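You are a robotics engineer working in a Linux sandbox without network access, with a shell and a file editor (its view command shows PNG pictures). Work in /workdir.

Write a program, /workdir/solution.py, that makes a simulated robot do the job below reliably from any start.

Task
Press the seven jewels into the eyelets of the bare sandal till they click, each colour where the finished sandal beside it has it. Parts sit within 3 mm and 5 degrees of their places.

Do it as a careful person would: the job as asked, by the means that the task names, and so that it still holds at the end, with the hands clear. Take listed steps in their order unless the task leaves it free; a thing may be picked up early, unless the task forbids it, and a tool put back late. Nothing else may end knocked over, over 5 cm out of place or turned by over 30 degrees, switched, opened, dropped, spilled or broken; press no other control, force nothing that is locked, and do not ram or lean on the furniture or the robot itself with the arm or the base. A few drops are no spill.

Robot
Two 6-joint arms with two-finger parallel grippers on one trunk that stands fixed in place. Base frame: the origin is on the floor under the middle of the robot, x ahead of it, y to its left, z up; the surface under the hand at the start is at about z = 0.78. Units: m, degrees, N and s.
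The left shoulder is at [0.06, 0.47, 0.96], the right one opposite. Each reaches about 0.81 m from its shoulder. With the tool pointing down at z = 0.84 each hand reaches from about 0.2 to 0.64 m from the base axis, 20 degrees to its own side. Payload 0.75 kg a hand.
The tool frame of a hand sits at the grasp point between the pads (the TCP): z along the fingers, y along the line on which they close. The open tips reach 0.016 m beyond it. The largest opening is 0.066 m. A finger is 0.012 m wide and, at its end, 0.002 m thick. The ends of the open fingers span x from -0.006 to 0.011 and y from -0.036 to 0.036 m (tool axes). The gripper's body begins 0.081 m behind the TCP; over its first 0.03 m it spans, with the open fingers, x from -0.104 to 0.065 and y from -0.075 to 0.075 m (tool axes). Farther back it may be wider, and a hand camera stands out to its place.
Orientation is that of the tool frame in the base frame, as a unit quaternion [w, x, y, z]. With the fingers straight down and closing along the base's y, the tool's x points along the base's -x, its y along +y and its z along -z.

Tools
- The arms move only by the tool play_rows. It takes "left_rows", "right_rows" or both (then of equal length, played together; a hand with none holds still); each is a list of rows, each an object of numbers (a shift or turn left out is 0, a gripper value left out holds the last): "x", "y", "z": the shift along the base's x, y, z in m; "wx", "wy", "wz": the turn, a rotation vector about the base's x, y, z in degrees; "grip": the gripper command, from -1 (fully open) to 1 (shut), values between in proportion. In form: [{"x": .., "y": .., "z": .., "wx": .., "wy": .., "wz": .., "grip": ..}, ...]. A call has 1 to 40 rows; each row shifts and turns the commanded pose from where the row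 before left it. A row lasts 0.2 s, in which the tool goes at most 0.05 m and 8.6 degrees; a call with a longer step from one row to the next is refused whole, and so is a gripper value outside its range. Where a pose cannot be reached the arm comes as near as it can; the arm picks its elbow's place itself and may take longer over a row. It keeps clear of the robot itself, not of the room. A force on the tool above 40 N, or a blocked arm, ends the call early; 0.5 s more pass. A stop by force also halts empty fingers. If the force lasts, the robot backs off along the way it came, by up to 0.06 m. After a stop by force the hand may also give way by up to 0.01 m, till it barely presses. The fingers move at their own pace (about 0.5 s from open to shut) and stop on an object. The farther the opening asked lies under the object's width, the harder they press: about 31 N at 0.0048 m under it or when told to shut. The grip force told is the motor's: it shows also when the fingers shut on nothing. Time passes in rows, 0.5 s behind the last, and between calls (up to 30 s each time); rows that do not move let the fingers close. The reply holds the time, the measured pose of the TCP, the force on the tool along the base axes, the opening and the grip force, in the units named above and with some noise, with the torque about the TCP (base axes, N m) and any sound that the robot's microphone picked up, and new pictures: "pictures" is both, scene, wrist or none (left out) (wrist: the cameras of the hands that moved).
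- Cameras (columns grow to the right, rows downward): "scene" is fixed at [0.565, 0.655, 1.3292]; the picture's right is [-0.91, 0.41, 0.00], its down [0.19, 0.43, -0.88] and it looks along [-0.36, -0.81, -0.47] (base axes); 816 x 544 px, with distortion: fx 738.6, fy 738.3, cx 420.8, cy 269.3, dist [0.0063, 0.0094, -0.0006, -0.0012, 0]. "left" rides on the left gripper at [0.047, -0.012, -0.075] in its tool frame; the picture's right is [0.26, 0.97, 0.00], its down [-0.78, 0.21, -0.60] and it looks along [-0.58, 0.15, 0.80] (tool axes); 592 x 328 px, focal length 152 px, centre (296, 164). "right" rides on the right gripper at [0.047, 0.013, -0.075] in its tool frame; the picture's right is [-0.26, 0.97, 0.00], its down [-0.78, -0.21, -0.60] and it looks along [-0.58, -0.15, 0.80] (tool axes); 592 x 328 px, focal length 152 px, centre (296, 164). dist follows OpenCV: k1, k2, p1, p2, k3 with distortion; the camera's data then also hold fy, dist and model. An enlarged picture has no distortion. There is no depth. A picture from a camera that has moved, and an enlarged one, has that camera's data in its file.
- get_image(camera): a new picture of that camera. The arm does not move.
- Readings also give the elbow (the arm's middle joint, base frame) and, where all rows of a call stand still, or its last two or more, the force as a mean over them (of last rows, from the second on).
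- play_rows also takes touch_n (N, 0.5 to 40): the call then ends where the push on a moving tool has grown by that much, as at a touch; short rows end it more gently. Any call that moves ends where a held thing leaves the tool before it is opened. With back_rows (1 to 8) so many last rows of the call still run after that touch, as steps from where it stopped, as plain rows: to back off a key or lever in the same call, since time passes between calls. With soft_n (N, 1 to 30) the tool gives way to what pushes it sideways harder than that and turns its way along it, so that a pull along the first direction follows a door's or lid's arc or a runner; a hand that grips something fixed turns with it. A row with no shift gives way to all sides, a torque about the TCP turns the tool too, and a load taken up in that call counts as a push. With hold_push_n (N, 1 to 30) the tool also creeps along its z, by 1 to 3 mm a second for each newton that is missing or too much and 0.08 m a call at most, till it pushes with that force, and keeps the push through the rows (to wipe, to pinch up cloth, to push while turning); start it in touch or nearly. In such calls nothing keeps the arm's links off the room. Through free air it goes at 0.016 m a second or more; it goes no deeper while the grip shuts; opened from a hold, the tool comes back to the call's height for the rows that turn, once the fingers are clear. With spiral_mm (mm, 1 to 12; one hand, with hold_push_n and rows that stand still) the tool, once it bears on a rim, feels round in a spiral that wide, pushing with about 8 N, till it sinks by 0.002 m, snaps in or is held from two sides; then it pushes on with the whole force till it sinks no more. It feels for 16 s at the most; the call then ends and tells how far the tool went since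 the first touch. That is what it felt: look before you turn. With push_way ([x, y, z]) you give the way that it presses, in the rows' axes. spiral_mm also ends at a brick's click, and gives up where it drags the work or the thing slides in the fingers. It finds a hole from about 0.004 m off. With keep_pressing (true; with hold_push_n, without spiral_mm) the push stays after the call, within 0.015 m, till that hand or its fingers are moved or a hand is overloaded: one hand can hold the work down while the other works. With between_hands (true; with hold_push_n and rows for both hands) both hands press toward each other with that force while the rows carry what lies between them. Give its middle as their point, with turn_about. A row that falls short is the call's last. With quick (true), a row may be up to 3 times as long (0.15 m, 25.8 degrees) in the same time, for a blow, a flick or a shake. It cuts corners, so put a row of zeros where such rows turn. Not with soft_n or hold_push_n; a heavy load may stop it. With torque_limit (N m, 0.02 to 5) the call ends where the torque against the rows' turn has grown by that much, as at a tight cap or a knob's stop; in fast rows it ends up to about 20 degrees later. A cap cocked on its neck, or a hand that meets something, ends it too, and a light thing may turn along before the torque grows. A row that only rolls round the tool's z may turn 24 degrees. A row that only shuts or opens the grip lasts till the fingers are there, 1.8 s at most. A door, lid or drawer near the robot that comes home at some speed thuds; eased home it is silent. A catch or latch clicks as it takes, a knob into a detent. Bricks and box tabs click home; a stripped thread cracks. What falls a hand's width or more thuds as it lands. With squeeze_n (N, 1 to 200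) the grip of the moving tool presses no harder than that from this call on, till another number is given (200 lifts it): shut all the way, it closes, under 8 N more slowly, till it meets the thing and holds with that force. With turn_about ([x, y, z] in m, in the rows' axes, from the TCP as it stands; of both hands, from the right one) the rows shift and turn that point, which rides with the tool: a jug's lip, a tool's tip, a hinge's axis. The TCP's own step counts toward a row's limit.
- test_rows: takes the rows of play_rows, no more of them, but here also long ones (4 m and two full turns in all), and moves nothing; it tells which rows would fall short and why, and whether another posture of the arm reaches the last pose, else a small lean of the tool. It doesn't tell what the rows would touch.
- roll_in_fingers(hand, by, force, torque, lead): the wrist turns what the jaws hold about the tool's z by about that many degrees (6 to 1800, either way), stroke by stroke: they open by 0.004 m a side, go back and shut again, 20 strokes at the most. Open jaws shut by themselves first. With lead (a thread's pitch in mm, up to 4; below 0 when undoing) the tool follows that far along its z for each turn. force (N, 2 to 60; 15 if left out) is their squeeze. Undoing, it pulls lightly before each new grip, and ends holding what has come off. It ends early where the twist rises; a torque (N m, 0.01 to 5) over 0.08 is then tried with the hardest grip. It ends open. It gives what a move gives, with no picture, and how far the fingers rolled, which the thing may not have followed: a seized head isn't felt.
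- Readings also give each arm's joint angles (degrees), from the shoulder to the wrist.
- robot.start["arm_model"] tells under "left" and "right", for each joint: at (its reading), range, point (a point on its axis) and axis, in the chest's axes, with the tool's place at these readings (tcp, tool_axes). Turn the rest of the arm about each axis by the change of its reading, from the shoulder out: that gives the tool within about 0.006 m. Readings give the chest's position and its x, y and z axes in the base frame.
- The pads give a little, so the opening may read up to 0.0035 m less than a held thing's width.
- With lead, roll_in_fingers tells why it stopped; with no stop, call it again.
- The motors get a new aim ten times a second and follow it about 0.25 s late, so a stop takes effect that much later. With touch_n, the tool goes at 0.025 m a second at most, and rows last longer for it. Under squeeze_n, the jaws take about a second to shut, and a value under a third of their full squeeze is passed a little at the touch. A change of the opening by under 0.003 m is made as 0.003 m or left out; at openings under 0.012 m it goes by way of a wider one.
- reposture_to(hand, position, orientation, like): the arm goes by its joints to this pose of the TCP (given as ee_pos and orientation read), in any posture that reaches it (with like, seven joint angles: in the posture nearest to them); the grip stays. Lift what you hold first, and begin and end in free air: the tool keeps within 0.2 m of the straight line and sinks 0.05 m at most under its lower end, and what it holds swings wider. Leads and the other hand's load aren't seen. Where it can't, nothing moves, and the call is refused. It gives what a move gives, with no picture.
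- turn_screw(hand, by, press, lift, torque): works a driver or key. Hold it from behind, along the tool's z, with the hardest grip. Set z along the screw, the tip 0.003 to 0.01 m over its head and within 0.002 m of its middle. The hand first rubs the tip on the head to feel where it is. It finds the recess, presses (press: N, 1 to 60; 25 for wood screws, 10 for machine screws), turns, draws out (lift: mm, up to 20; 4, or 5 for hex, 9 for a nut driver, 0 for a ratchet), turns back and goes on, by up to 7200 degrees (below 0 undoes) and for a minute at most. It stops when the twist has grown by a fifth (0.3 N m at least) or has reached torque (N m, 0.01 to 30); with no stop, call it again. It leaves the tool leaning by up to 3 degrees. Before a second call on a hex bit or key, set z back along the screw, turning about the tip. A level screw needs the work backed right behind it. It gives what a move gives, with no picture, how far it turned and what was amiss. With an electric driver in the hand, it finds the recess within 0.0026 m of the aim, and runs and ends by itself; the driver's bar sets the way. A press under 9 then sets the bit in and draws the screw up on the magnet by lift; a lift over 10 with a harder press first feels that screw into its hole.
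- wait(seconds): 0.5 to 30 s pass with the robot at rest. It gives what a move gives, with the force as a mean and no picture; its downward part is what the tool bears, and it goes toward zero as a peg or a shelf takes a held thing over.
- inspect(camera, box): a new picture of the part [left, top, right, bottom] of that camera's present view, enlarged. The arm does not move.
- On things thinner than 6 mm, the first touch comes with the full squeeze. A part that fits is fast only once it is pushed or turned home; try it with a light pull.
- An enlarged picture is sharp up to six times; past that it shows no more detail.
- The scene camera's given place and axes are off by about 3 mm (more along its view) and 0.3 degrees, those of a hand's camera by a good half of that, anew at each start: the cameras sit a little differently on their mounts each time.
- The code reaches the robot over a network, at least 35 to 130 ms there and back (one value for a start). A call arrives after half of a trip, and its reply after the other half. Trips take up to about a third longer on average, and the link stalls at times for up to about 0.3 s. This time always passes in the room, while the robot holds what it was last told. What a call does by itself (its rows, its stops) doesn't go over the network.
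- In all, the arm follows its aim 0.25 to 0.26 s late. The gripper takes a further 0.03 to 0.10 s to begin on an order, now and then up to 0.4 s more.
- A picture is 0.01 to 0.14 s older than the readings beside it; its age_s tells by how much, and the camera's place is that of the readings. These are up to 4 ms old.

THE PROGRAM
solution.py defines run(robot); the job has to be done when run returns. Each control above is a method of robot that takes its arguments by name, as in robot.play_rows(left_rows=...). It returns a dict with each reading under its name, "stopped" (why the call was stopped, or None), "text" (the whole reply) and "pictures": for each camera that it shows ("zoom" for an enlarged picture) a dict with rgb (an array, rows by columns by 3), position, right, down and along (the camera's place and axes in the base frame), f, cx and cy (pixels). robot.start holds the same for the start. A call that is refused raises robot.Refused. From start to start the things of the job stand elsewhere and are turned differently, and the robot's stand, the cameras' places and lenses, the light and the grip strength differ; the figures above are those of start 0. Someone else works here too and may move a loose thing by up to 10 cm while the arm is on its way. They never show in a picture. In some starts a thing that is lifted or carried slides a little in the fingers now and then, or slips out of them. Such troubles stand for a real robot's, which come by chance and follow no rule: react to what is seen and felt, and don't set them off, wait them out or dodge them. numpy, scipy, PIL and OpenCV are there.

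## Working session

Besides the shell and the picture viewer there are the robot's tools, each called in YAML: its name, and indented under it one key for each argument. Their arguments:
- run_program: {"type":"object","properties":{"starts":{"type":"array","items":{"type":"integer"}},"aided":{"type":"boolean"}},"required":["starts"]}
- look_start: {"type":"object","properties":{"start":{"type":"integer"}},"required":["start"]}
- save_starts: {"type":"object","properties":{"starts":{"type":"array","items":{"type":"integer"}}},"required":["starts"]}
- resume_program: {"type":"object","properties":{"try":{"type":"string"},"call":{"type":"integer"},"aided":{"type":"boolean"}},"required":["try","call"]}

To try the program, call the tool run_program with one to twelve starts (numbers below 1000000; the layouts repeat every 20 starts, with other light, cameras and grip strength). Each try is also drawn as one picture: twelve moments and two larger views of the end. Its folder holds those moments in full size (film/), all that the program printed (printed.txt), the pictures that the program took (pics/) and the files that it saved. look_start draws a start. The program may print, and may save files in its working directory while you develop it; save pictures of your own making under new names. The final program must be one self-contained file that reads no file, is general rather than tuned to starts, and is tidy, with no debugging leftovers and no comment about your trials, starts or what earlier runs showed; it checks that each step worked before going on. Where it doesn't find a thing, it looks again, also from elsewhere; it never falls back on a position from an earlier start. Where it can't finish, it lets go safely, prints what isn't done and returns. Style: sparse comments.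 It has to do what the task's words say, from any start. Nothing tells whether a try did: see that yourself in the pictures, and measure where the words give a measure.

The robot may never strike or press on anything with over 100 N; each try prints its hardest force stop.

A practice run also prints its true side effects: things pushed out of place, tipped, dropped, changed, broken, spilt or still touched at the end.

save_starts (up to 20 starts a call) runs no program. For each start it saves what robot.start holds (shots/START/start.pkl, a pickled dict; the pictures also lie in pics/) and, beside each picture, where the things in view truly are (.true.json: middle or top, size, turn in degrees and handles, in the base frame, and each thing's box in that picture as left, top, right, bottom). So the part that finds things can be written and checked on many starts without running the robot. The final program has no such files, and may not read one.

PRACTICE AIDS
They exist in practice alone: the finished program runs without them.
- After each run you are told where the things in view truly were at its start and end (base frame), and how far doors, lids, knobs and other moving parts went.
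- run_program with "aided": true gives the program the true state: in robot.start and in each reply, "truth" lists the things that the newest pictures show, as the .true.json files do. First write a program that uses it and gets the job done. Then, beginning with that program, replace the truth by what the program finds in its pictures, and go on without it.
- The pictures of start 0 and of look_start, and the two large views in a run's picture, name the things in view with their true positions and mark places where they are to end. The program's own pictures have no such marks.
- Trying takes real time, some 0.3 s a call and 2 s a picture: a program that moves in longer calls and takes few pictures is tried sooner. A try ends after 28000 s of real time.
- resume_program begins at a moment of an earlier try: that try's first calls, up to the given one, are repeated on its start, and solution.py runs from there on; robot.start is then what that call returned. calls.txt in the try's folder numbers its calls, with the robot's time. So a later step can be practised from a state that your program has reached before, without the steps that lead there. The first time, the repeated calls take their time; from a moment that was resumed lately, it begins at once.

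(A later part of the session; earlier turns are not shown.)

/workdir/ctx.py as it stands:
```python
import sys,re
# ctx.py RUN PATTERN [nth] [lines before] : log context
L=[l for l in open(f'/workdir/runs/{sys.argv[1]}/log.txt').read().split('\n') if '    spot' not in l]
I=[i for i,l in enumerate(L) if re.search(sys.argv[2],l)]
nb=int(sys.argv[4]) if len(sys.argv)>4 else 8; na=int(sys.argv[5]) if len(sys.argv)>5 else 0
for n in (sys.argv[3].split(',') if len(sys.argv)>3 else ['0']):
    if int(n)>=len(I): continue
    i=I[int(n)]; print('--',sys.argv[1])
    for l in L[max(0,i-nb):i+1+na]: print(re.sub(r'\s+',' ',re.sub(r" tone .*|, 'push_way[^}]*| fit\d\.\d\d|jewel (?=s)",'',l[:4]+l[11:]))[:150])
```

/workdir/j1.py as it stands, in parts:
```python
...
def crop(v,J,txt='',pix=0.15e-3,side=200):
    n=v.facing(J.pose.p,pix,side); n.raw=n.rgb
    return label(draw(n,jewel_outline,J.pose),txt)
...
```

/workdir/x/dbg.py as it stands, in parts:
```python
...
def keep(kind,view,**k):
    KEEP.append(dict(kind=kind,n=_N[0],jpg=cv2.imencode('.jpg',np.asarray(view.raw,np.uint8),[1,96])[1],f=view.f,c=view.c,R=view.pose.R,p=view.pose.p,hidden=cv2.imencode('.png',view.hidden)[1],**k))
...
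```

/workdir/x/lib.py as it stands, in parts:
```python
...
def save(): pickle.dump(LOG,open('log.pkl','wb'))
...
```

```bash
cd /workdir; head -14 runs/029_start116/log.txt | cut -c1-200; echo ....; python3 ctx.py 029_start116 'FAILED there is no way' 0 75 12 | cut -c1-230
```

```text
   3    8.9   !! play_rows {'stopped': 'stopped in row 20 (left hand): the arm was blocked; the commanded pose is now the measured one'}
   4    8.9   calib 0.69 [ 1.6 -0.3 -1.5]
   7   12.0   calib 0.46 [-1.8 -1.3  0.5]
   9   13.9   calib 0.48 [-0.  -0.   0.1]
  11   16.1   calib 0.45 [ 0.2 -0.1  0.2]
  13   18.2   calib 0.46 [ 0.2 -0.1  0.2]
  13   18.2 STUDY_SANDALS
  13   18.2 SEEK_STRAP
  14   19.3   !! play_rows {'left hand out of reach, approached as far as the arm can': 'row 2 (row 2: joint 3, 5 at its end (1 is at the shoulder); short by 0.015 m and 1.0 degrees)'}
  14   19.3   !! far off left [-57.   27.6  46.4] F [ 4.4 -3.7  2.7]
  15   19.3   n0 guesses [400. 170. 849.] [(array([521.7, 114.7, 849. ]), 0.42), (array([397.2, 110.3, 849. ]), 0.39), (array([579.4, 151.2, 825.5]), -0.08), (array([483.2, 136.6, 825.5]), 0.48)]
  16   19.3   n1 strap s0.36 [519.6 113.6 850.3] [-4.66 -1.17  0.65] ooooooo
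  17   19.3   n2 strap s0.97 [395.5 110.9 839. ] [ 2.37 -3.49  1.52] ooooooo
  17   19.3   bare ooooooo
....
-- 029_start116
 747 support 0.83
 747 offset h0 [-0.9 -1. 3.4] F [ 3.7 -4.8 11.2] held [ 6.4 -0.2 9.3]
 748 left grip None {} w 14.8 F [ 1.81 -2.37 16.03] [393.9 78.1 866.1]
 749 !! play_rows {'heard': 'snap'}
 749 left grip None {} w 14.8 F [ 2.29 -2.23 17.58] [391.9 80.1 857.1]
 752 FETCH
 757 n277 board s1.00 [436.3 -4.7 795.5] [ 0.01 0.07 -0.51]
 757 lean right [-4.8 0.74 0. ]
 757 n278 survey [ 415. -189.2 795. ]
 757 n279 s0.91 at [ 319.8 -182.7 783. ] tilt 91 local [105.4 5.9 258.2] [0.53 0.85 0.02]
 757 PICK right
 760 n280 s0.75 at [ 330.2 -183.1 790.7] tilt 97 local [-29.2 1.9 119.7] [0.48 0.87 0.11]
 761 n281 board s0.94 [443.7 -8.3 795.4] [-0.32 -0.27 -2.47]
 761 plan cost 162 tight 0 walls [(9, 4)]
 762 take right cup -104 skew -61 open 25 tilt 0 want [ 6.5 -0.7 11. ] q [ 47. 24. 111. -0. 46. -133.]
 765 n282 s0.87 at [ 325.7 -179.4 799.7] tilt 92 local [ 8.5 -2.1 45.1] [-0.48 -0.88 0.04]
 767 n283 s0.86 at [ 326.9 -178.7 802.2] tilt 91 local [12.7 -1.5 27.8] [-0.48 -0.87 0.1 ]
 769 n284 s0.85 at [ 327.1 -178.4 802.1] tilt 91 local [ 8.4 -0.5 31.9] [-0.48 -0.87 0.12]
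 771 n285 s0.83 at [ 327.7 -178.1 802.8] tilt 92 local [ 9.3 -1.5 18.2] [-0.48 -0.87 0.14]
 773 n286 s0.82 at [ 327.3 -178.2 802.5] tilt 92 local [ 5.9 -1.5 12. ] [-0.48 -0.87 0.12]
 773 misfit 0.88 
 774 right grip 1 {'squeeze_n': 6} w 16.1 F [-1.81 -2.89 7.45] [ 322.9 -181.3 813.6]
 775 right grip 1 {'squeeze_n': 200} w 15.3 F [-2.62 -3.2 7.69] [ 323. -181.3 813.5]
 777 LAY right
 778 n287 s0.95 at [ 330.5 -178.7 829.7] tilt 89 local [ 6.4 -0.1 10.9] [-0.64 -0.76 0.07]
 778 spot [ 416. -356.2 788. ]
 778 laying cost 4 tooltilt 4 jeweltilt 90
 786 touched [ 0.4 -0.9 -0.9] F [0. 0.3 3.8]
 789 FETCH
 793 n288 board s0.99 [436.1 -5. 795. ] [-0.01 0.06 -0.46]
 793 lean right [-4.83 0.69 0. ]
 793 n289 survey [ 416.5 -192.2 795. ]
 793 PICK right
 796 n290 s0.91 at [ 415.3 -357.3 783.3] tilt 92 local [-28.8 -0.7 126.9] [-0.94 0.35 0.04]
 797 n291 board s0.24 [456.8 -1.1 776.4] [ 0.21 0.09 -2.69]
 797 plan cost 14 tight 0 walls []
 798 take right pin 102 skew 0 open 15 tilt 10 want [17.5 0. 13.1] q None
 801 n292 s0.93 at [ 416.8 -359. 785.1] tilt 92 local [26.2 2.7 52. ] [0.98 0.02 0.2 ]
 803 n293 s0.92 at [ 416.8 -359.1 786.1] tilt 92 local [18.4 0.9 32.6] [0.97 0. 0.22]
 805 n294 s0.92 at [ 416.8 -358.8 786.1] tilt 92 local [18.8 -1.2 34.4] [ 0.97 -0.01 0.22]
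 807 n295 s0.93 at [ 416.8 -359.1 786. ] tilt 92 local [20.3 -0.2 34.5] [ 0.98 -0.01 0.22]
 809 n296 s0.91 at [ 417. -358.5 786.5] tilt 92 local [21.1 0.2 19. ] [0.98 0. 0.21]
 811 n297 s0.92 at [ 416.9 -358.3 786.5] tilt 93 local [17.9 0.7 14.4] [0.98 0.01 0.21]
 811 misfit 0.63 
 812 gap 3.6
 814 n298 s0.88 at [ 416.8 -358.2 786.6] tilt 93 local [17.3 -2.5 14.3] [ 0.98 -0.01 0.21]
 814 gap 3.0
 816 n299 s0.89 at [ 417. -358.2 786.2] tilt 93 local [17.2 -2.5 14.3] [ 0.98 -0.01 0.21]
 816 gap 3.0
 818 n300 s0.89 at [ 417. -358.4 786.2] tilt 93 local [17.2 -2.5 14.3] [ 0.98 -0.02 0.21]
 818 gap 3.0
 820 n301 s0.89 at [ 417.1 -358.4 786.2] tilt 93 local [17.2 -2.5 14.3] [ 0.98 -0.02 0.21]
 821 right grip 1 {'squeeze_n': 6} w 4.4 F [-5.14 -2.71 8.31] [ 402.5 -364.9 797.6]
 822 right grip 1 {'squeeze_n': 200} w 3.9 F [-4.86 -2.09 5.99] [ 402.7 -365. 797.6]
 824 HAND_OVER
 825 n302 s0.90 at [ 416.9 -358.8 813.1] tilt 93 local [17.7 -1.1 13.6] [ 0.98 -0.04 0.21]
 828 n303 s0.88 at [424.7 -41.8 906.8] tilt 52 local [17.6 -1.1 14.4] [ 0.97 -0.05 0.23]
 831 n304 s0.87 at [399.9 -44.2 876.4] tilt 51 local [ 12.8 16.1 112.7] [ 0.2 -0.01 -0.98]
 831 take left cup -18 skew 0 open 28 tilt 51 want [ 3.5 0. 13.1] q [ 52. 32. 94. 86. 13. -19.]
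 834 n305 s0.80 at [394.4 -43.3 880.9] tilt 49 local [12.7 -4.9 46.1] [-0.35 -0.04 -0.94]
 836 n306 s0.75 at [400.5 -45.1 879.8] tilt 45 local [-1.3 -1.9 35. ] [ 0. -0.06 -1. ]
 838 n307 s0.86 at [402.1 -45. 882. ] tilt 45 local [ 5.6 -2.7 31.3] [ 0. -0. -1.]
 840 n308 s0.86 at [402.3 -45.1 882.5] tilt 45 local [ 7.6 -0.9 33.3] [-0. 0. -1.]
 842 n309 s0.83 at [402.9 -45.9 882. ] tilt 45 local [ 3.9 0.8 21.7] [-0. 0.01 -1. ]
 844 n310 s0.83 at [402.6 -45.9 882.1] tilt 45 local [ 3.7 0.5 13.5] [-0.01 -0. -1. ]
 844 misfit 0.37 
 845 left grip 1 {'squeeze_n': 6} w 15.1 F [-5.98 6.87 1.34] [407.6 -36.8 892. ]
 846 left grip 1 {'squeeze_n': 200} w 14.8 F [-0.88 1.87 1.6 ] [407.9 -36.9 892.1]
 849 SET_JEWEL
 850 n311 s0.88 at [403. -47.2 881.6] tilt 46 local [ 4.1 0.5 13.8] [-0.01 -0. -1. ]
 850 eyelet [3] [1.06 0.49 0.49 0.09 0.27 0.56 0.6 ]
 850 LAY left
 851 n312 s0.88 at [403.1 -47.2 881.4] tilt 46 local [ 4. 0.5 14. ] [-0.02 -0. -1. ]
 851 spot [421. -33.8 788. ]
 851 laying cost inf
 851 FAILED there is no way to lay the jewel down
 851 BACK_OFF
 851 SET_JEWEL
 852 n313 s0.88 at [402.9 -47.2 881.5] tilt 46 local [ 4.1 0.5 13.9] [-0.02 -0. -1. ]
 852 eyelet [3] [1.04 0.47 0.47 0.07 0.29 0.55 0.6 ]
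 852 LAY left
 853 n314 s0.88 at [402.9 -47.2 881.3] tilt 45 local [ 4. 0.6 13.9] [-0.02 -0.01 -1. ]
 853 spot [421. -33.8 788. ]
 853 laying cost inf
 853 FAILED there is no way to lay the jewel down
 853 BACK_OFF
 853 SET_JEWEL
 854 n315 s0.87 at [403. -47.3 881.2] tilt 45 local [ 4. 0.6 14.1] [-0.02 -0.01 -1. ]
```

```bash
cd /workdir; python3 ctx.py 029_start303 'held thing left' 0 30 70 | cut -c1-200
```

```text
-- 029_start303
 407 support 0.88
 407 offset h11 [-0.9 0.7 10.5] F [ 2.2 -3.2 -3.6] held [ 5. 0.2 11.4]
 409 n157 strap s0.88 [332.4 74.2 850.3] [-0.24 -0.71 -3.25] oxxoxxo
 409 support 0.88
 409 offset h11 [ 0. 0.2 11. ] F [ 6. -7.2 -2.2] held [ 5. 0.2 11.4]
 411 n158 strap s0.89 [332.7 74.1 850.6] [-0.21 -0.68 -3.12] oxxoxxo
 411 support 0.89
 411 offset h0 [-0.4 -0.3 2.2] F [-3.2 7.1 5.6] held [ 4.9 0.1 11.4]
 412 !! play_rows {'heard': 'snap'}
 412 left grip None {} w 14.4 F [-1.7 2.83 16.56] [319.7 44.1 870.1]
 415 FETCH
 420 n159 board s0.97 [389.7 -54. 792.6] [ 0.01 -0.01 -1.3 ]
 420 lean right [-2.6 0.08 0. ]
 420 n160 survey [ 364.8 -238.7 795. ]
 420 PICK right
 423 n161 s0.78 at [ 302.4 -292.5 788.1] tilt 89 local [-25.2 -2.1 122.9] [ 0.78 -0.63 -0.02]
 424 n162 board s0.84 [397.9 -57.7 789.2] [-0.6 0.04 -2.49]
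 424 plan cost 121 tight 0 walls [(9, 1)]
 425 take right cup 88 skew 51 open 24 tilt 0 want [ 0.5 0.2 11. ] q [ 36. 12. 131. -0. 37. -54.]
 428 n163 s0.77 at [ 304.6 -292.2 788.2] tilt 88 local [ 5.8 -4. 52.1] [ 0.64 0.77 -0.03]
 430 n164 s0.78 at [ 304.7 -291.9 788. ] tilt 89 local [ 3.4 0.8 31.1] [ 0.62 0.78 -0.01]
 432 n165 s0.75 at [ 305.3 -291.9 787.9] tilt 90 local [ 1.7 -1.1 18.2] [ 0.63 0.78 -0. ]
 434 n166 s0.73 at [ 305.5 -291.8 788.5] tilt 89 local [ 0. -0.6 10.1] [ 0.64 0.77 -0.01]
 434 misfit 0.71 
 435 right grip 1 {'squeeze_n': 6} w 15.5 F [2.42 2.05 5. ] [ 305. -292.1 797.7]
 436 right grip 1 {'squeeze_n': 200} w 14.8 F [1.83 1.52 6.49] [ 305. -292. 797.7]
 438 LAY right
 439 n167 s0.91 at [ 306. -292. 813.2] tilt 92 local [-0.9 -1. 10.1] [0.62 0.78 0. ]
 439 spot [ 391.4 -128.8 788. ]
 439 laying cost 0 tooltilt 0 jeweltilt 90
 441 !! play_rows {'stopped': 'stopped in row 14 (right hand): the held thing left the tool; the commanded pose is now the measured one'}
 441 FAILED the right arm was stopped (stopped in row 14 (right hand): the held thing left the tool; the commanded pose is now the measured one)
 441 BACK_OFF
 442 FETCH
 445 n168 board s0.98 [389.8 -53.9 792.7] [ 0.05 0.04 -1.29]
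 445 lean right [-2.67 0.08 0. ]
 445 n169 survey [ 370.8 -241.5 795. ]
 445 PICK right
 448 n170 s0.83 at [ 308.9 -241.2 806.4] tilt 0 local [-27. 1.9 101. ] [ 0. -0.01 -1. ]
 449 n171 board s0.96 [395.8 -58. 790.9] [-0.45 -0.23 -2.43]
 449 plan cost 218 tight 32 walls [(-9, 8)]
 450 take right cup 30 skew 0 open 24 tilt 30 want [ 2.9 0. 13.5] q [42. 33. 96. 1. 81. 1.]
 453 n172 s0.86 at [ 307.4 -238.7 809.3] tilt 0 local [ 8.8 3.2 49.6] [ 0.5 -0.01 -0.86]
 455 n173 s0.85 at [ 307.6 -238.7 809.2] tilt 0 local [ 5.5 -0.1 33.5] [ 0.5 -0.01 -0.87]
 457 n174 s0.84 at [ 308.3 -238.6 810. ] tilt 7 local [ 3. -0.7 19.8] [ 0.51 0.13 -0.85]
 459 n175 s0.75 at [ 307.7 -239.3 809.3] tilt 7 local [ 2.7 0.6 15.7] [ 0.5 -0. -0.87]
 459 misfit 1.52 
 461 n176 s0.86 at [ 307.5 -238.9 809.2] tilt 2 local [ 2.1 0.9 15.3] [ 0.49 -0.1 -0.87]
 461 misfit 1.48 
 463 n177 s0.86 at [ 308.4 -238.9 809.4] tilt 10 local [ 2. 0.7 14. ] [ 0.55 0.13 -0.82]
 463 misfit 1.06 blocked
 464 right grip 1 {'squeeze_n': 6} w 15.2 F [ 0.06 0.77 11.15] [ 314. -231.9 820.6]
 465 right grip 1 {'squeeze_n': 200} w 14.8 F [ 4.62 4.95 12.76] [ 314. -232. 820.6]
 467 LAY right
 468 n178 s0.90 at [ 306.3 -241.1 833.1] tilt 11 local [ 2.6 -0.7 14. ] [ 0.35 0.08 -0.93]
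 468 spot [ 391.4 -126.3 788. ]
 468 laying cost 149 tooltilt 45 jeweltilt 65
 474 touched [ 2.2 3.3 15.1] F [ 0.2 0.8 -0.8]
 477 FETCH
 481 n179 board s1.00 [389.6 -54.3 792.4] [-0.08 0.01 -1.27]
 481 lean right [-2.61 0.02 0. ]
 481 n180 survey [ 368.8 -241.9 795. ]
 481 PICK right
 484 n181 s0.78 at [ 387.5 -129.2 791.4] tilt 91 local [-26.4 -0.3 113.2] [ 0.12 -0.99 0.03]
 485 n182 board s0.89 [390.4 -54.8 791.5] [-0.94 0.22 -1.98]
 485 plan cost 38 tight 0 walls []
 486 take right pin 88 skew 0 open 15 tilt 3 want [19.8 0. 9.8] q [ 47. 37. 86. 2. 55. -38.]
 489 n183 s0.80 at [ 385.9 -127. 797.8] tilt 91 local [20.9 0.2 43.4] [ 1. 0. -0.03]
 491 n184 s0.84 at [ 385.7 -127.1 798.6] tilt 91 local [22.2 -0.2 28.5] [ 1. 0.02 -0.03]
 493 n185 s0.82 at [ 385.9 -127.3 799.1] tilt 90 local [20.2 -1.4 16.3] [ 1. 0.01 -0.04]
 495 n186 s0.82 at [ 386.1 -127.2 799. ] tilt 90 local [19.2 -1.2 9. ] [ 1. 0.01 -0.05]
 495 misfit 0.65 
 496 gap 2.3
 498 n187 s0.79 at [ 386.2 -126.9 798.4] tilt 89 local [17.9 -0.4 9.7] [ 1. 0. -0.06]
 498 gap 1.0
 499 right grip 1 {'squeeze_n': 6} w 3.7 F [ 4.43 5.23 -0.71] [ 389.3 -110.3 809.5]
 500 right grip 1 {'squeeze_n': 200} w 3.7 F [ 4.76 5.3 -0.07] [ 389.3 -110.3 809.7]
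 502 HAND_OVER
 503 n188 s0.87 at [ 385.8 -130.2 823.1] tilt 90 local [17.9 -0.5 9.3] [ 1. 0.01 -0.05]
 506 n189 s0.89 at [383.7 -40. 910.6] tilt 46 local [18.2 -0.4 8.5] [ 1. -0.01 -0.05]
 509 n190 s0.80 at [376.7 -42.6 907.8] tilt 46 local [-2.5 -5.2 95.6] [-0. 0.01 -1. ]
 509 take left cup -18 skew 0 open 28 tilt 44 want [ 3.5 0. 13.1] q [55. 27. 94. 33. 14. 35.]
 512 n191 s0.79 at [380.1 -38.9 903.3] tilt 46 local [ 5.6 2.4 53.4] [-0.31 0.01 -0.95]
 514 n192 s0.89 at [377. -39. 907.3] tilt 46 local [ 8.7 -2.8 31. ] [-0. 0. -1.]
 516 n193 s0.89 at [377.1 -39.4 907.6] tilt 46 local [ 7.7 1.1 34. ] [ 0. -0.01 -1. ]
 518 n194 s0.86 at [377.1 -39.2 907.5] tilt 46 local [ 6. -0.2 34.3] [-0. 0.01 -1. ]
 520 n195 s0.85 at [377.2 -39.7 907.2] tilt 46 local [ 3.4 -0.3 21.6] [ 0. -0. -1.]
 522 n196 s0.84 at [377.9 -39.5 907.2] tilt 46 local [ 3.8 0.6 14.2] [ 0. -0. -1.]
 522 misfit 0.32 
 523 left grip 1 {'squeeze_n': 6} w 15.2 F [-5.53 7.15 1.77] [382.6 -30.5 916.6]
 524 left grip 1 {'squeeze_n': 200} w 14.8 F [-5.6 6.72 0.81] [382.7 -30.6 916.7]
 527 SET_JEWEL
 528 n197 s0.91 at [379.1 -41.4 906.8] tilt 46 local [ 4. 0.5 14.3] [-0. -0. -1.]
 528 eyelet [4, 3] [1.38 0.66 0.66 0.18 0.14 0.74 0.76]
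 530 n198 strap s0.92 [328.5 74.2 851.8] [-0.46 0.17 -3.21] oxxoxxx
 530 lean left [ 0.83 -3.2 0. ]
 531 n199 s0.88 at [346.7 104. 916.2] tilt 0 local [ 4.2 0.4 16.7] [-0. -0. -1.]
 533 n200 strap s0.86 [328.3 74.9 851.4] [ 0.07 -0.1 -3.18] oxxoxxx
 533 support 0.86
 533 offset h25 [ 0.2 0.3 25.5] F [ 0.8 -1.5 3.8] held [ 4.8 0.4 15.2]
 535 n201 strap s0.84 [328.5 75.1 851.3] [ 0.04 -0.5 -3.1 ] oxxoxxx
```

View /workdir/runs/029_start303/film.png

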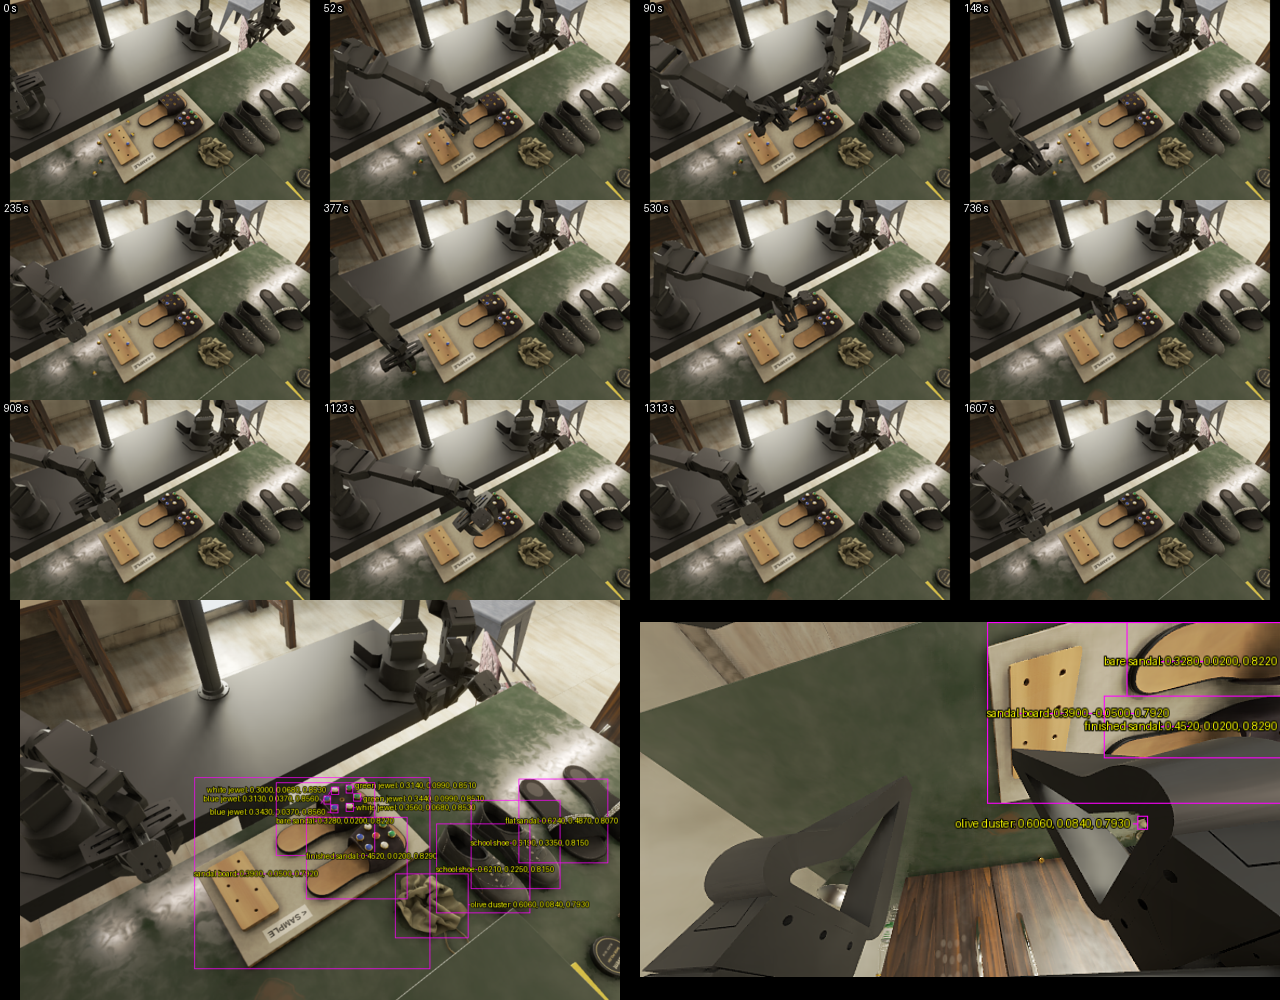

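```bash
cd /workdir; grep -n -E "survey|FAILED|  spot|[A-Z]{4,}|heard" runs/029_start303/log.txt | awk -F: '$1>0' | awk '{ if ($2+0>=600) print }' | cut -c1-130 | head -110; ls runs/029_start303 | grep -v '^n' ; ls runs/029_start303/film
```

```text
710: 600  910.3   n242 survey [ 443.4 -265.6  795. ]
711: 600  910.3     spot [ 431.9 -214.1  795. ] 0.23 tilt 144
713: 600  910.3     spot [ 390.9 -192.1  795. ] 0.17 tilt 65
714: 600  910.3     spot [ 389.9 -236.1  795. ] 0.22 tilt 73
715: 600  910.3     spot [ 445.9 -251.1  795. ] 0.25 tilt 82
716: 600  910.3     spot [ 446.9 -180.1  795. ] 0.37 tilt 0
717: 600  910.3     spot [ 561.9 -267.1  795. ] -0.6 tilt 180
721: 603  915.3   n246 survey [ 393.4 -155.6  795. ]
722: 603  915.3     spot [ 425.9 -217.1  795. ] 0.22 tilt 180
723: 603  915.3     spot [ 302.9 -238.1  795. ] 0.25 tilt 145
724: 603  915.3     spot [ 344.9 -194.1  795. ] 0.17 tilt 131
725: 603  915.3     spot [ 343.9 -238.1  795. ] 0.26 tilt 154
726: 603  915.3     spot [ 384.9 -239.1  795. ] 0.18 tilt 180
727: 603  915.3     spot [ 302.9 -193.1  795. ] 0.16 tilt 129
728: 603  915.3     spot [ 385.9 -194.1  795. ] 0.18 tilt 134
729: 603  915.3     spot [489.9  46.9 795. ] 0.52 tilt 38
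731: 603  915.3     spot [439.9  46.9 795. ] 0.45 tilt 84
732: 603  915.3     spot [355.9  45.9 795. ] 0.48 tilt 65
733: 603  915.3     spot [455.9  47.9 795. ] 0.42 tilt 64
736: 606  920.6   n249 survey [ 340. -160.  795.]
737: 606  920.6     spot [ 426.5 -218.5  795. ] 0.4 tilt 85
738: 606  920.6     spot [ 386.5 -196.5  795. ] 0.23 tilt 121
739: 606  920.6     spot [ 384.5 -240.5  795. ] 0.23 tilt 180
740: 606  920.6     spot [ 344.5 -239.5  795. ] 0.21 tilt 180
741: 606  920.6     spot [ 302.5 -238.5  795. ] 0.25 tilt 153
742: 606  920.6     spot [ 303.5 -194.5  795. ] 0.15 tilt 130
743: 606  920.6     spot [ 344.5 -194.5  795. ] 0.16 tilt 125
744: 606  920.6     spot [362.5  48.5 795. ] 0.31 tilt 91
745: 606  920.6     spot [463.5  46.5 795. ] 0.42 tilt 66
746: 606  920.6     spot [293.5  41.5 795. ] 0.4 tilt 68
747: 606  920.6     spot [312.5  45.5 795. ] -0.14 tilt 7
748: 606  920.6     spot [341.5  50.5 795. ] -0.31 tilt 12
751: 609  926.5   n251 survey [ 340. -330.  795.]
752: 609  926.5     spot [ 432.5 -214.5  795. ] 0.36 tilt 133
753: 609  926.5     spot [ 391.5 -191.5  795. ] 0.12 tilt 180
754: 609  926.5     spot [ 350.5 -190.5  795. ] 0.13 tilt 180
755: 609  926.5     spot [ 309.5 -189.5  795. ] 0.21 tilt 160
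756: 609  926.5     spot [ 389.5 -236.5  795. ] 0.24 tilt 120
757: 609  926.5     spot [ 349.5 -235.5  795. ] 0.25 tilt 125
758: 609  926.5     spot [ 308.5 -234.5  795. ] 0.23 tilt 127
759: 609  926.5     spot [ 446.5 -249.5  795. ] 0.6 tilt 17
760: 609  926.5     spot [ 294.5 -243.5  795. ] 0.26 tilt 169
761: 609  926.5     spot [ 435.5 -229.5  795. ] 0.35 tilt 132
762: 609  926.5     spot [ 294.5 -227.5  795. ] 0.25 tilt 89
763: 609  926.5 PICK right
766: 613  932.8 FAILED the jewel is not where it was
767: 613  932.8 BACK_OFF
768: 614  935.5 FETCH
771: 617  938.6   n255 survey [ 368.5 -236.3  795. ]
772: 617  938.6     spot [ 346.  -239.8  795. ] 0.23 tilt 158
773: 617  938.6     spot [ 429.  -218.8  795. ] 0.18 tilt 180
774: 617  938.6     spot [ 306.  -193.8  795. ] 0.1 tilt 87
775: 617  938.6     spot [ 388.  -195.8  795. ] 0.16 tilt 131
776: 617  938.6     spot [ 387.  -240.8  795. ] 0.24 tilt 134
777: 617  938.6     spot [ 305.  -238.8  795. ] 0.2 tilt 139
778: 617  938.6     spot [ 347.  -194.8  795. ] 0.08 tilt 140
779: 617  938.6     spot [ 443.  -254.8  795. ] 0.35 tilt 0
780: 617  938.6     spot [ 291.  -248.8  795. ] 0.36 tilt 0
781: 617  938.6     spot [ 444.  -217.8  795. ] 0.27 tilt 69
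784: 620  944.0   n257 survey [ 448.5 -266.3  795. ]
785: 620  944.0     spot [ 391.  -192.8  795. ] 0.12 tilt 147
786: 620  944.0     spot [ 431.  -214.8  795. ] 0.21 tilt 60
787: 620  944.0     spot [ 390.  -236.8  795. ] 0.11 tilt 135
789: 620  944.0     spot [ 444.  -249.8  795. ] 0.36 tilt 0
790: 620  944.0     spot [ 447.  -180.8  795. ] 0.36 tilt 0
791: 620  944.0     spot [ 445.  -220.8  795. ] 0.33 tilt 78
794: 623  948.8   n260 survey [ 398.5 -156.3  795. ]
795: 623  948.8     spot [ 428.  -217.8  795. ] 0.25 tilt 122
796: 623  948.8     spot [ 347.  -193.8  795. ] 0.2 tilt 133
797: 623  948.8     spot [ 387.  -239.8  795. ] 0.25 tilt 70
798: 623  948.8     spot [ 305.  -237.8  795. ] 0.24 tilt 142
799: 623  948.8     spot [ 346.  -238.8  795. ] 0.18 tilt 180
800: 623  948.8     spot [ 388.  -195.8  795. ] 0.22 tilt 64
801: 623  948.8     spot [345.   47.2 795. ] 0.13 tilt 84
802: 623  948.8     spot [ 305.  -193.8  795. ] 0.11 tilt 124
803: 623  948.8     spot [435.   44.2 795. ] 0.45 tilt 86
804: 623  948.8     spot [366.   50.2 795. ] 0.57 tilt 53
805: 623  948.8     spot [474.   48.2 795. ] 0.44 tilt 61
806: 623  948.8     spot [493.   48.2 795. ] 0.53 tilt 42
809: 626  954.4   n262 survey [ 340. -160.  795.]
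810: 626  954.4     spot [ 425.5 -217.5  795. ] 0.4 tilt 86
811: 626  954.4     spot [ 384.5 -239.5  795. ] 0.23 tilt 180
812: 626  954.4     spot [ 302.5 -238.5  795. ] 0.27 tilt 149
813: 626  954.4     spot [ 385.5 -195.5  795. ] 0.25 tilt 124
814: 626  954.4     spot [ 343.5 -239.5  795. ] 0.2 tilt 180
815: 626  954.4     spot [ 303.5 -193.5  795. ] 0.2 tilt 127
816: 626  954.4     spot [361.5  49.5 795. ] 0.38 tilt 89
817: 626  954.4     spot [295.5  42.5 795. ] 0.51 tilt 70
818: 626  954.4     spot [345.5  51.5 795. ] -0.51 tilt 0
819: 626  954.4     spot [ 344.5 -194.5  795. ] 0.17 tilt 132
820: 626  954.4     spot [460.5  47.5 795. ] 0.44 tilt 83
821: 626  954.4     spot [329.5  50.5 795. ] -0.32 tilt 0
824: 629  960.4   n264 survey [ 340. -330.  795.]
825: 629  960.4     spot [ 434.5 -215.5  795. ] 0.41 tilt 120
826: 629  960.4     spot [ 391.5 -192.5  795. ] 0.17 tilt 134
827: 629  960.4     spot [ 390.5 -236.5  795. ] 0.22 tilt 120
828: 629  960.4     spot [ 309.5 -189.5  795. ] 0.22 tilt 152
829: 629  960.4     spot [ 350.5 -190.5  795. ] 0.12 tilt 180
830: 629  960.4     spot [ 349.5 -235.5  795. ] 0.22 tilt 122
831: 629  960.4     spot [ 308.5 -234.5  795. ] 0.23 tilt 123
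832: 629  960.4     spot [ 446.5 -251.5  795. ] 0.59 tilt 16
833: 629  960.4     spot [ 294.5 -243.5  795. ] 0.26 tilt 169
834: 629  960.4     spot [ 435.5 -230.5  795. ] 0.4 tilt 133
835: 629  960.4 PICK right
838: 633  966.4 FAILED the jewel is not where it was
839: 633  966.4 BACK_OFF
840: 634  969.0 FETCH
843: 637  972.1   n268 survey [ 368.8 -236.4  795. ]
844: 637  972.1     spot [ 428.3 -218.9  795. ] 0.26 tilt 164
845: 637  972.1     spot [ 305.3 -238.9  795. ] 0.23 tilt 135
calls.txt
film
film.png
keep.pkl
log.txt
pics
printed.txt
solution.py
00_0s.png
01_52s.png
02_90s.png
03_148s.png
04_235s.png
05_377s.png
06_530s.png
07_736s.png
08_908s.png
09_1123s.png
10_1313s.png
11_1607s.png
```

```bash
cd /workdir; grep -E "survey" runs/029_start303/log.txt | awk '{ if ($1+0>=600) print $1,$3,$5,$6,$7}' | tr '\n' ';'; echo; ls runs/029_start303/pics | tail -5; ls runs/029_start303/pics | wc -l;  cat mont.py; python3 - <<'E'
from PIL import Image
import glob
for f in sorted(glob.glob('/workdir/runs/029_start303/film/*.png')): print(f,Image.open(f).size)
E
```

```text
600 n242 [ 443.4 -265.6;603 n246 [ 393.4 -155.6;606 n249 [ 340. -160.;609 n251 [ 340. -330.;617 n255 [ 368.5 -236.3;620 n257 [ 448.5 -266.3;623 n260 [ 398.5 -156.3;626 n262 [ 340. -160.;629 n264 [ 340. -330.;637 n268 [ 368.8 -236.4;640 n270 [ 448.8 -266.4;643 n273 [ 398.8 -156.4;646 n275 [ 340. -160.;649 n277 [ 340. -330.;657 n281 [ 369. -236.3;660 n283 [ 449. -266.3;663 n286 [ 399. -156.3;666 n289 [ 340. -160.;676 n293 [ 363.3 -235.6;679 n295 [ 443.3 -265.6;682 n298 [ 393.3 -155.6;685 n301 [ 340. -160.;688 n303 [ 340. -330.;691 n305 [ 480. -160.;694 n309 [ 480. -330.;697 n312 [340. 10. 795.];700 n314 [ 600. -160.;703 n316 [480. 10. 795.];706 n318 [ 600. -330.;709 n320 [ 340. -500.;712 n322 [ 480. -500.;715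 n324 [600. 10. 795.];718 n329 [ 600. -500.;726 n333 [ 372. -233.9;729 n335 [ 452. -263.9;732 n338 [ 402. -153.9;735 n340 [ 340. -160.;738 n342 [ 340. -330.;746 n346 [ 368.8 -236.2;749 n348 [ 448.8 -266.2;752 n351 [ 398.8 -156.2;755 n354 [ 340. -160.;758 n356 [ 340. -330.;766 n360 [ 369.1 -236.3;769 n362 [ 449.1 -266.3;772 n364 [ 399.1 -156.3;775 n367 [ 340. -160.;778 n369 [ 340. -330.;781 n371 [ 480. -160.;784 n375 [ 480. -330.;787 n377 [340. 10. 795.];790 n379 [ 600. -160.;793 n381 [480. 10. 795.];796 n383 [ 600. -330.;799 n385 [ 340. -500.;802 n387 [ 480. -500.;805 n389 [600. 10. 795.];808 n393 [ 600. -500.;816 n397 [ 372.5 -234.;819 n399 [ 452.5 -264.;822 n401 [ 402.5 -154.;825 n404 [ 340. -160.;828 n406 [ 480. -160.;831 n410 [ 340. -330.;834 n412 [ 480. -330.;837 n416 [340. 10. 795.];840 n418 [ 600. -160.;843 n420 [480. 10. 795.];846 n422 [ 600. -330.;849 n424 [ 340. -500.;852 n426 [ 480. -500.;860 n430 [ 368.8 -236.1;863 n432 [ 448.8 -266.1;866 n436 [ 398.8 -156.1;869 n439 [ 340. -160.;872 n441 [ 340. -330.;875 n443 [ 480. -160.;878 n447 [ 480. -330.;881 n450 [340. 10. 795.];884 n452 [ 600. -160.;887 n454 [480. 10. 795.];890 n456 [ 600. -330.;893 n458 [ 340. -500.;896 n460 [ 480. -500.;899 n462 [600. 10. 795.];902 n465 [ 600. -500.;906 n467 [340. 180. 795.];909 n469 [480. 180. 795.];912 n471 [600. 180. 795.];915 n473 [340. 350. 795.];918 n475 [480. 350. 795.];921 n478 [600. 350. 795.];924 n480 [340. 520. 795.];927 n482 [480. 520. 795.];930 n484 [600. 520. 795.];939 n487 [ 372.4 -234.;942 n489 [ 452.4 -264.;945 n491 [ 402.4 -154.;948 n493 [ 340. -160.;955 n496 [ 362.9 -235.1;958 n498 [ 442.9 -265.1;961 n502 [ 392.9 -155.1;964 n504 [ 340. -160.;967 n506 [ 340. -330.;
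993_zoom.png
997_zoom.json
997_zoom.png
998_zoom.json
998_zoom.png
688
import sys
from PIL import Image, ImageDraw
def mont(out,files,cols=2,scale=1.0):
    ims=[Image.open(f).convert('RGB') for f in files]
    ims=[i.resize((int(i.width*scale),int(i.height*scale))) for i in ims]
    w=max(i.width for i in ims);h=max(i.height for i in ims)
    W=Image.new('RGB',(w*cols,h*((len(ims)+cols-1)//cols)))
    for k,(i,f) in enumerate(zip(ims,files)):
        ImageDraw.Draw(i).text((3,3),f.split('/')[-1],fill=(255,0,255))
        W.paste(i,((k%cols)*w,(k//cols)*h))
    W.save(out)
if __name__=='__main__':
    mont('/workdir/v/m.png',sys.argv[3:],int(sys.argv[1]),float(sys.argv[2]))
/workdir/runs/029_start303/film/00_0s.png (640, 400)
/workdir/runs/029_start303/film/01_52s.png (640, 400)
/workdir/runs/029_start303/film/02_90s.png (640, 400)
/workdir/runs/029_start303/film/03_148s.png (640, 400)
/workdir/runs/029_start303/film/04_235s.png (640, 400)
/workdir/runs/029_start303/film/05_377s.png (640, 400)
/workdir/runs/029_start303/film/06_530s.png (640, 400)
/workdir/runs/029_start303/film/07_736s.png (640, 400)
/workdir/runs/029_start303/film/08_908s.png (640, 400)
/workdir/runs/029_start303/film/09_1123s.png (640, 400)
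/workdir/runs/029_start303/film/10_1313s.png (640, 400)
/workdir/runs/029_start303/film/11_1607s.png (640, 400)
```

View /workdir/runs/029_start303/film/07_736s.png

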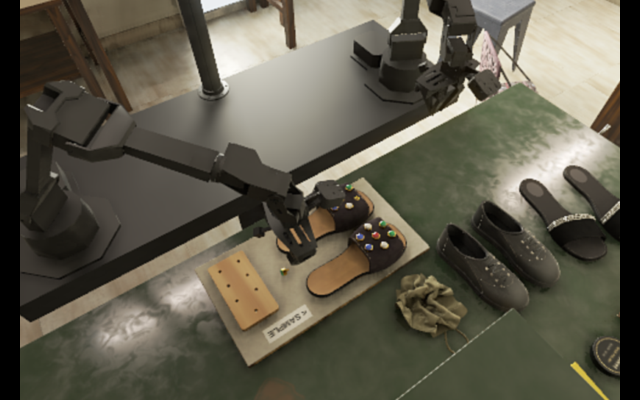

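```bash
cd /workdir/runs/029_start303; python3 ../../mont.py 3 0.72 n169.jpg n456.jpg n458.jpg n450.jpg n454.jpg n467.jpg n462.jpg n452.jpg n460.jpg; sed -n 438,443p calls.txt; python3 - <<'E'
import pickle,numpy as np
K=pickle.load(open('keep.pkl','rb'))
E
```

```text
438 652.0 s play_rows
439 652.1 s inspect
440 654.2 s play_rows
441 658.2 s play_rows
442 660.1 s play_rows
443 661.5 s play_rows
```

View /workdir/v/m.png

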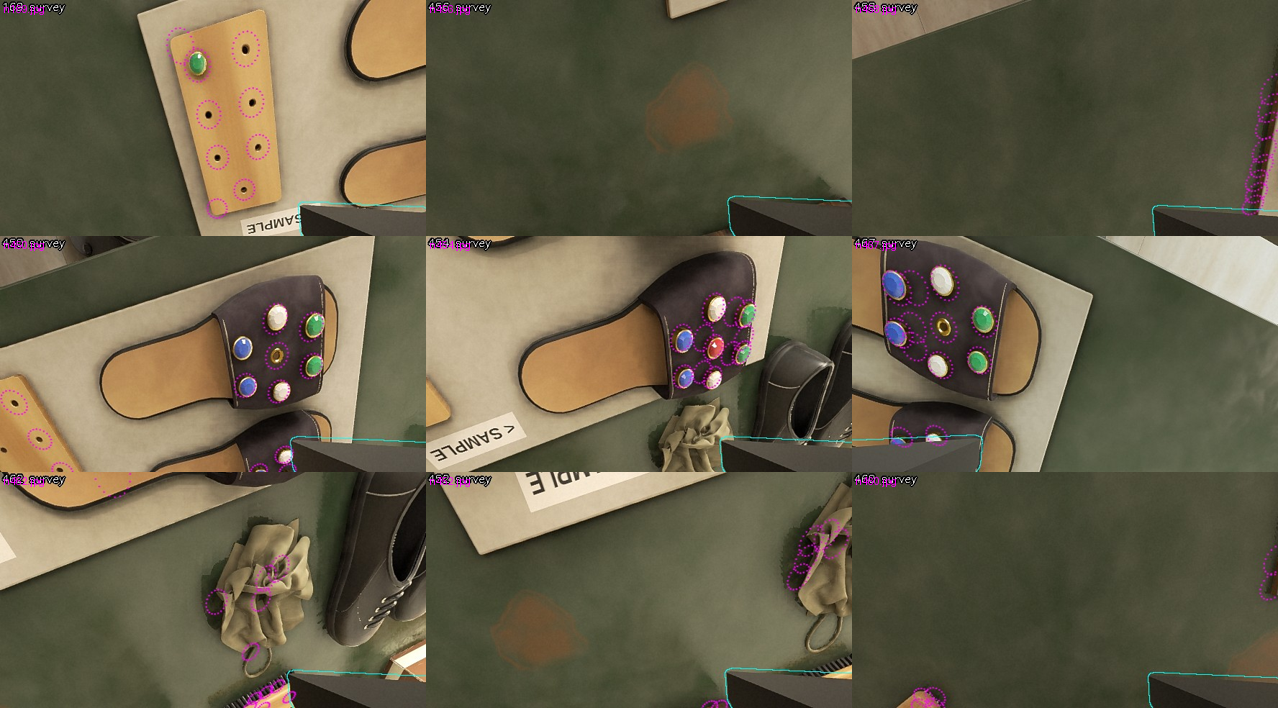

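```bash
cd /workdir; python3 - <<'E'
from PIL import Image
a=Image.open('runs/029_start303/film.png').convert('RGB').crop((880,780,1200,980)).resize((960,600),Image.LANCZOS)
a.save('v/m.png')
E
ls runs | grep -E "start(3|23|43|103)$"; python3 - <<'E'
import json,glob
for f in glob.glob('/workdir/shots/3/*.true.json')+glob.glob('/workdir/shots/3/pics/*.true.json'):
    for t in json.load(open(f)): print(f[-22:],{k:v for k,v in t.items() if k in('name','middle','size','top')})
E
```

```text
006_start3
008_start3
010_start3
019_start3
024_start23
025_start103Traceback (most recent call last):
  File "<stdin>", line 3, in <module>
AttributeError: 'str' object has no attribute 'items'
```

View /workdir/v/m.png

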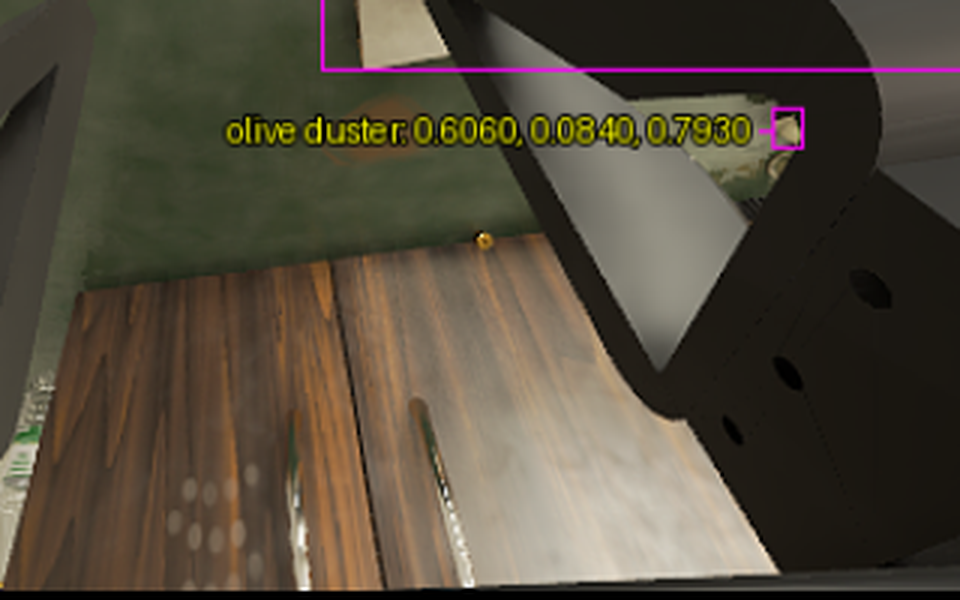

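```bash
cd /workdir; head -6 runs/029_start116/calls.txt; grep -c "far off" runs/029_start116/log.txt; grep -n -E "far off|tones" runs/029_start116/log.txt | cut -c1-170 | head -20; echo; grep -l -E "left the tool|slipped" runs/0[12]*/log.txt runs/025*/printed.txt 2>/dev/null; grep -h -E "left the tool" runs/0[12]*/log.txt | grep -v FAILED | cut -c1-120; python3 - <<'E'
import pickle,numpy as np
np.set_printoptions(precision=1,suppress=True,linewidth=200)
K=pickle.load(open('/workdir/runs/029_start116/keep.pkl','rb'))
for k in [k for k in K if k['kind']=='move' and k['side']=='left'][:12]:
    print(k['by'],np.degrees(k['q0']),np.degrees(k['goal']),np.degrees(k['q']),k['way'][:3]*1e3,k['F'])
E
```

```text
1 1.0 s play_rows
2 3.8 s reposture_to
3 8.9 s play_rows
4 9.0 s inspect
5 10.0 s play_rows
6 12.0 s play_rows
16
10:  14   19.3   !! far off left [-57.   27.6  46.4] F [ 4.4 -3.7  2.7]
18:  18   21.1   !! far off left [-42.7   4.7  38.3] F [ 3.6 -3.5  3.1]
23:  21   21.1   tones [[212, 92, 90], [230, 231, 222], [231, 232, 224], [97, 187, 120], [51, 179, 100], [98, 115, 174], [94, 125, 206]]
25:  22   22.8   !! far off left [-133.6  187.6  -62.8] F [ 4.2 -2.2  2. ]
28:  23   23.6   !! far off left [-133.5  187.6  -62.8] F [ 3.6 -3.1  3. ]
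43:  27   33.2   !! far off left [-133.5  187.5  -63.1] F [ 1.3 -0.5  1.4]
62:  52   68.5   !! far off left [-133.4  187.5  -63. ] F [ 0.2  0.1 -0.1]
65:  57   76.3   !! far off left [ -39.4 -108.2  -72.1] F [ 0.  -0.1 -0.8]
69:  60   78.8   !! far off left [ -44.  -146.8  -92.7] F [ 0.2 -0.4 -4.5]
72:  62   80.1   !! far off left [ -29.4 -161.9 -117.2] F [ 4.6 -3.2  3.1]
75:  64   81.4   !! far off left [ -27.8 -162.6 -111.5] F [ -8.3   5.8 -10.4]
78:  66   82.7   !! far off left [ -27.  -163.6 -127.4] F [-5.2  4.7 -3.2]
82:  69   85.2   !! far off left [ -26.1 -169.6 -131. ] F [ 3.8 -2.4  0.2]
86:  72   87.8   !! far off left [ -23.8 -173.  -146.7] F [-2.7  2.3 -0.9]
91:  74   90.0   !! far off left [ 14.5 -14.1   7.9] F [ 0.5 -1.  -3.1]
209: 192  272.6   !! far off left [-2.7  0.7 12. ] F [-7.5  6.6  1.3]
253: 233  323.3   tones [[136, 108, 47], [224, 224, 216], [129, 101, 51], [137, 107, 62], [105, 189, 130], [100, 77, 48], [140, 117, 48]]
319: 288  383.4   tones [[141, 109, 48], [246, 246, 238], [137, 112, 61], [95, 202, 130], [161, 123, 75], [123, 98, 53], [155, 127, 56]]
650: 625  893.1   tones [[212, 57, 64], [236, 236, 229], [235, 235, 227], [96, 194, 126], [151, 117, 71], [107, 83, 49], [101, 134, 213]]
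1026: 890 1268.1   !! far off left [ -2.1   0.8 -13.5] F [ 7.3 -4.7 -0.1]

runs/022_start6/log.txt
runs/023_start21/log.txt
runs/023_start24/log.txt
runs/024_start25/log.txt
runs/027_start111/log.txt
runs/029_start303/log.txt
runs/025_start101/printed.txt
 743 1135.4   !! play_rows {'stopped': 'stopped in row 17 (right hand): the held thing left the tool; the commanded pose
 787 1305.0   !! play_rows {'stopped': 'stopped in row 5 (right hand): the held thing left the tool; the commanded pose 
 915 1420.0   !! play_rows {'stopped': 'stopped in row 5 (right hand): the held thing left the tool; the commanded pose 
 379  564.4   !! play_rows {'stopped': 'stopped in row 6 (right hand): the held thing left the tool; the commanded pose 
 671 1007.9   !! play_rows {'stopped': 'stopped in row 3 (left hand): the held thing left the tool; the commanded pose i
 574  857.9   !! play_rows {'stopped': 'stopped in row 4 (left hand): the held thing left the tool; the commanded pose i
 441  658.2   !! play_rows {'stopped': 'stopped in row 14 (right hand): the held thing left the tool; the commanded pose
travel [ 39.1  56.    2.   -0.1 126.8  39. ] [ 40.9  64.2 -31.5   0.1 147.2  40.9] [ 39.1  55.7   1.7  -0.1 126.7  39. ] [-57.1  27.8  50.9] [ 4.4 -3.7  2.7]
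travel [ 39.1  55.7   1.7  -0.1 126.7  39. ] [ 41.8  71.1 -46.2   0.3 139.1  42. ] [ 39.1  55.7   1.7  -0.1 126.7  39. ] [-42.7   4.7  38.4] [ 3.6 -3.5  3.1]
travel [ 39.1  55.7   1.7  -0.1 126.7  39. ] [ 27.5  93.9 -92.2   0.7 178.3  28.1] [ 39.1  55.7   1.7  -0.1 126.7  39. ] [-133.6  187.6  -62.7] [ 4.2 -2.2  2. ]
travel [ 39.1  55.7   1.7  -0.1 126.7  39. ] [ 27.5  93.9 -92.2   0.7 178.3  28.1] [ 39.1  55.7   1.6  -0.1 126.7  39. ] [-133.6  187.6  -62.8] [ 3.6 -3.1  3. ]
travel [ 39.1  55.7   1.6  -0.1 126.7  39. ] [ 27.5  93.9 -92.2   0.7 178.3  28.1] [ 39.1  55.7   1.6  -0.1 126.8  39. ] [-133.5  187.6  -62.8] [ 1.3 -0.5  1.4]
travel [ 39.1  55.7   1.6  -0.1 126.8  39. ] [ 27.5  93.9 -92.2   0.7 178.3  28.1] [ 39.1  55.7   1.5  -0.1 126.8  39. ] [-133.5  187.5  -63.1] [ 0.2  0.1 -0.1]
hand_over [ 39.1  55.7   1.5  -0.1 126.8  39. ] [ 37.7  97.8 -61.5  39.6 105.6  61.3] [ 39.1  55.7   1.5  -0.1 126.8  39. ] [ -39.4 -108.2  -72.1] [ 0.  -0.1 -0.8]
approach [ 39.1  55.8   2.4  -0.1 126.6  39. ] [ 47.4 105.9 -68.9  16.6  93.9  63.2] [ 39.1  56.2   4.1  -0.1 125.   39. ] [ -40.5 -149.8 -103.8] [ 0.2 -0.4 -4.5]
take [ 39.1  56.2   4.1  -0.1 125.   39. ] [ 41.9  99.  -50.2  35.6  94.   55.9] [ 39.   55.1   4.    0.6 124.9  38.4] [ -30.7 -161.8 -107. ] [ 4.6 -3.2  3.1]
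take [ 39.   55.1   4.    0.6 124.9  38.4] [ 42.   98.6 -49.5  35.5  93.7  55.7] [ 39.   55.4   4.7   1.2 124.8  38.2] [ -28.8 -164.1 -116.9] [ -8.3   5.8 -10.4]
take [ 39.   55.4   4.7   1.2 124.8  38.2] [ 42.   99.1 -49.9  35.5  93.7  55.7] [ 38.8  55.1   2.1   1.6 125.9  37.9] [ -28.1 -161.8 -114. ] [-5.2  4.7 -3.2]
take [ 38.8  55.1   2.1   1.6 125.9  37.9] [ 43.   99.3 -48.3  34.8  91.8  55.3] [ 38.8  54.9   3.6   3.4 125.3  37.8] [ -29.1 -173.9 -135.6] [ 3.8 -2.4  0.2]
```

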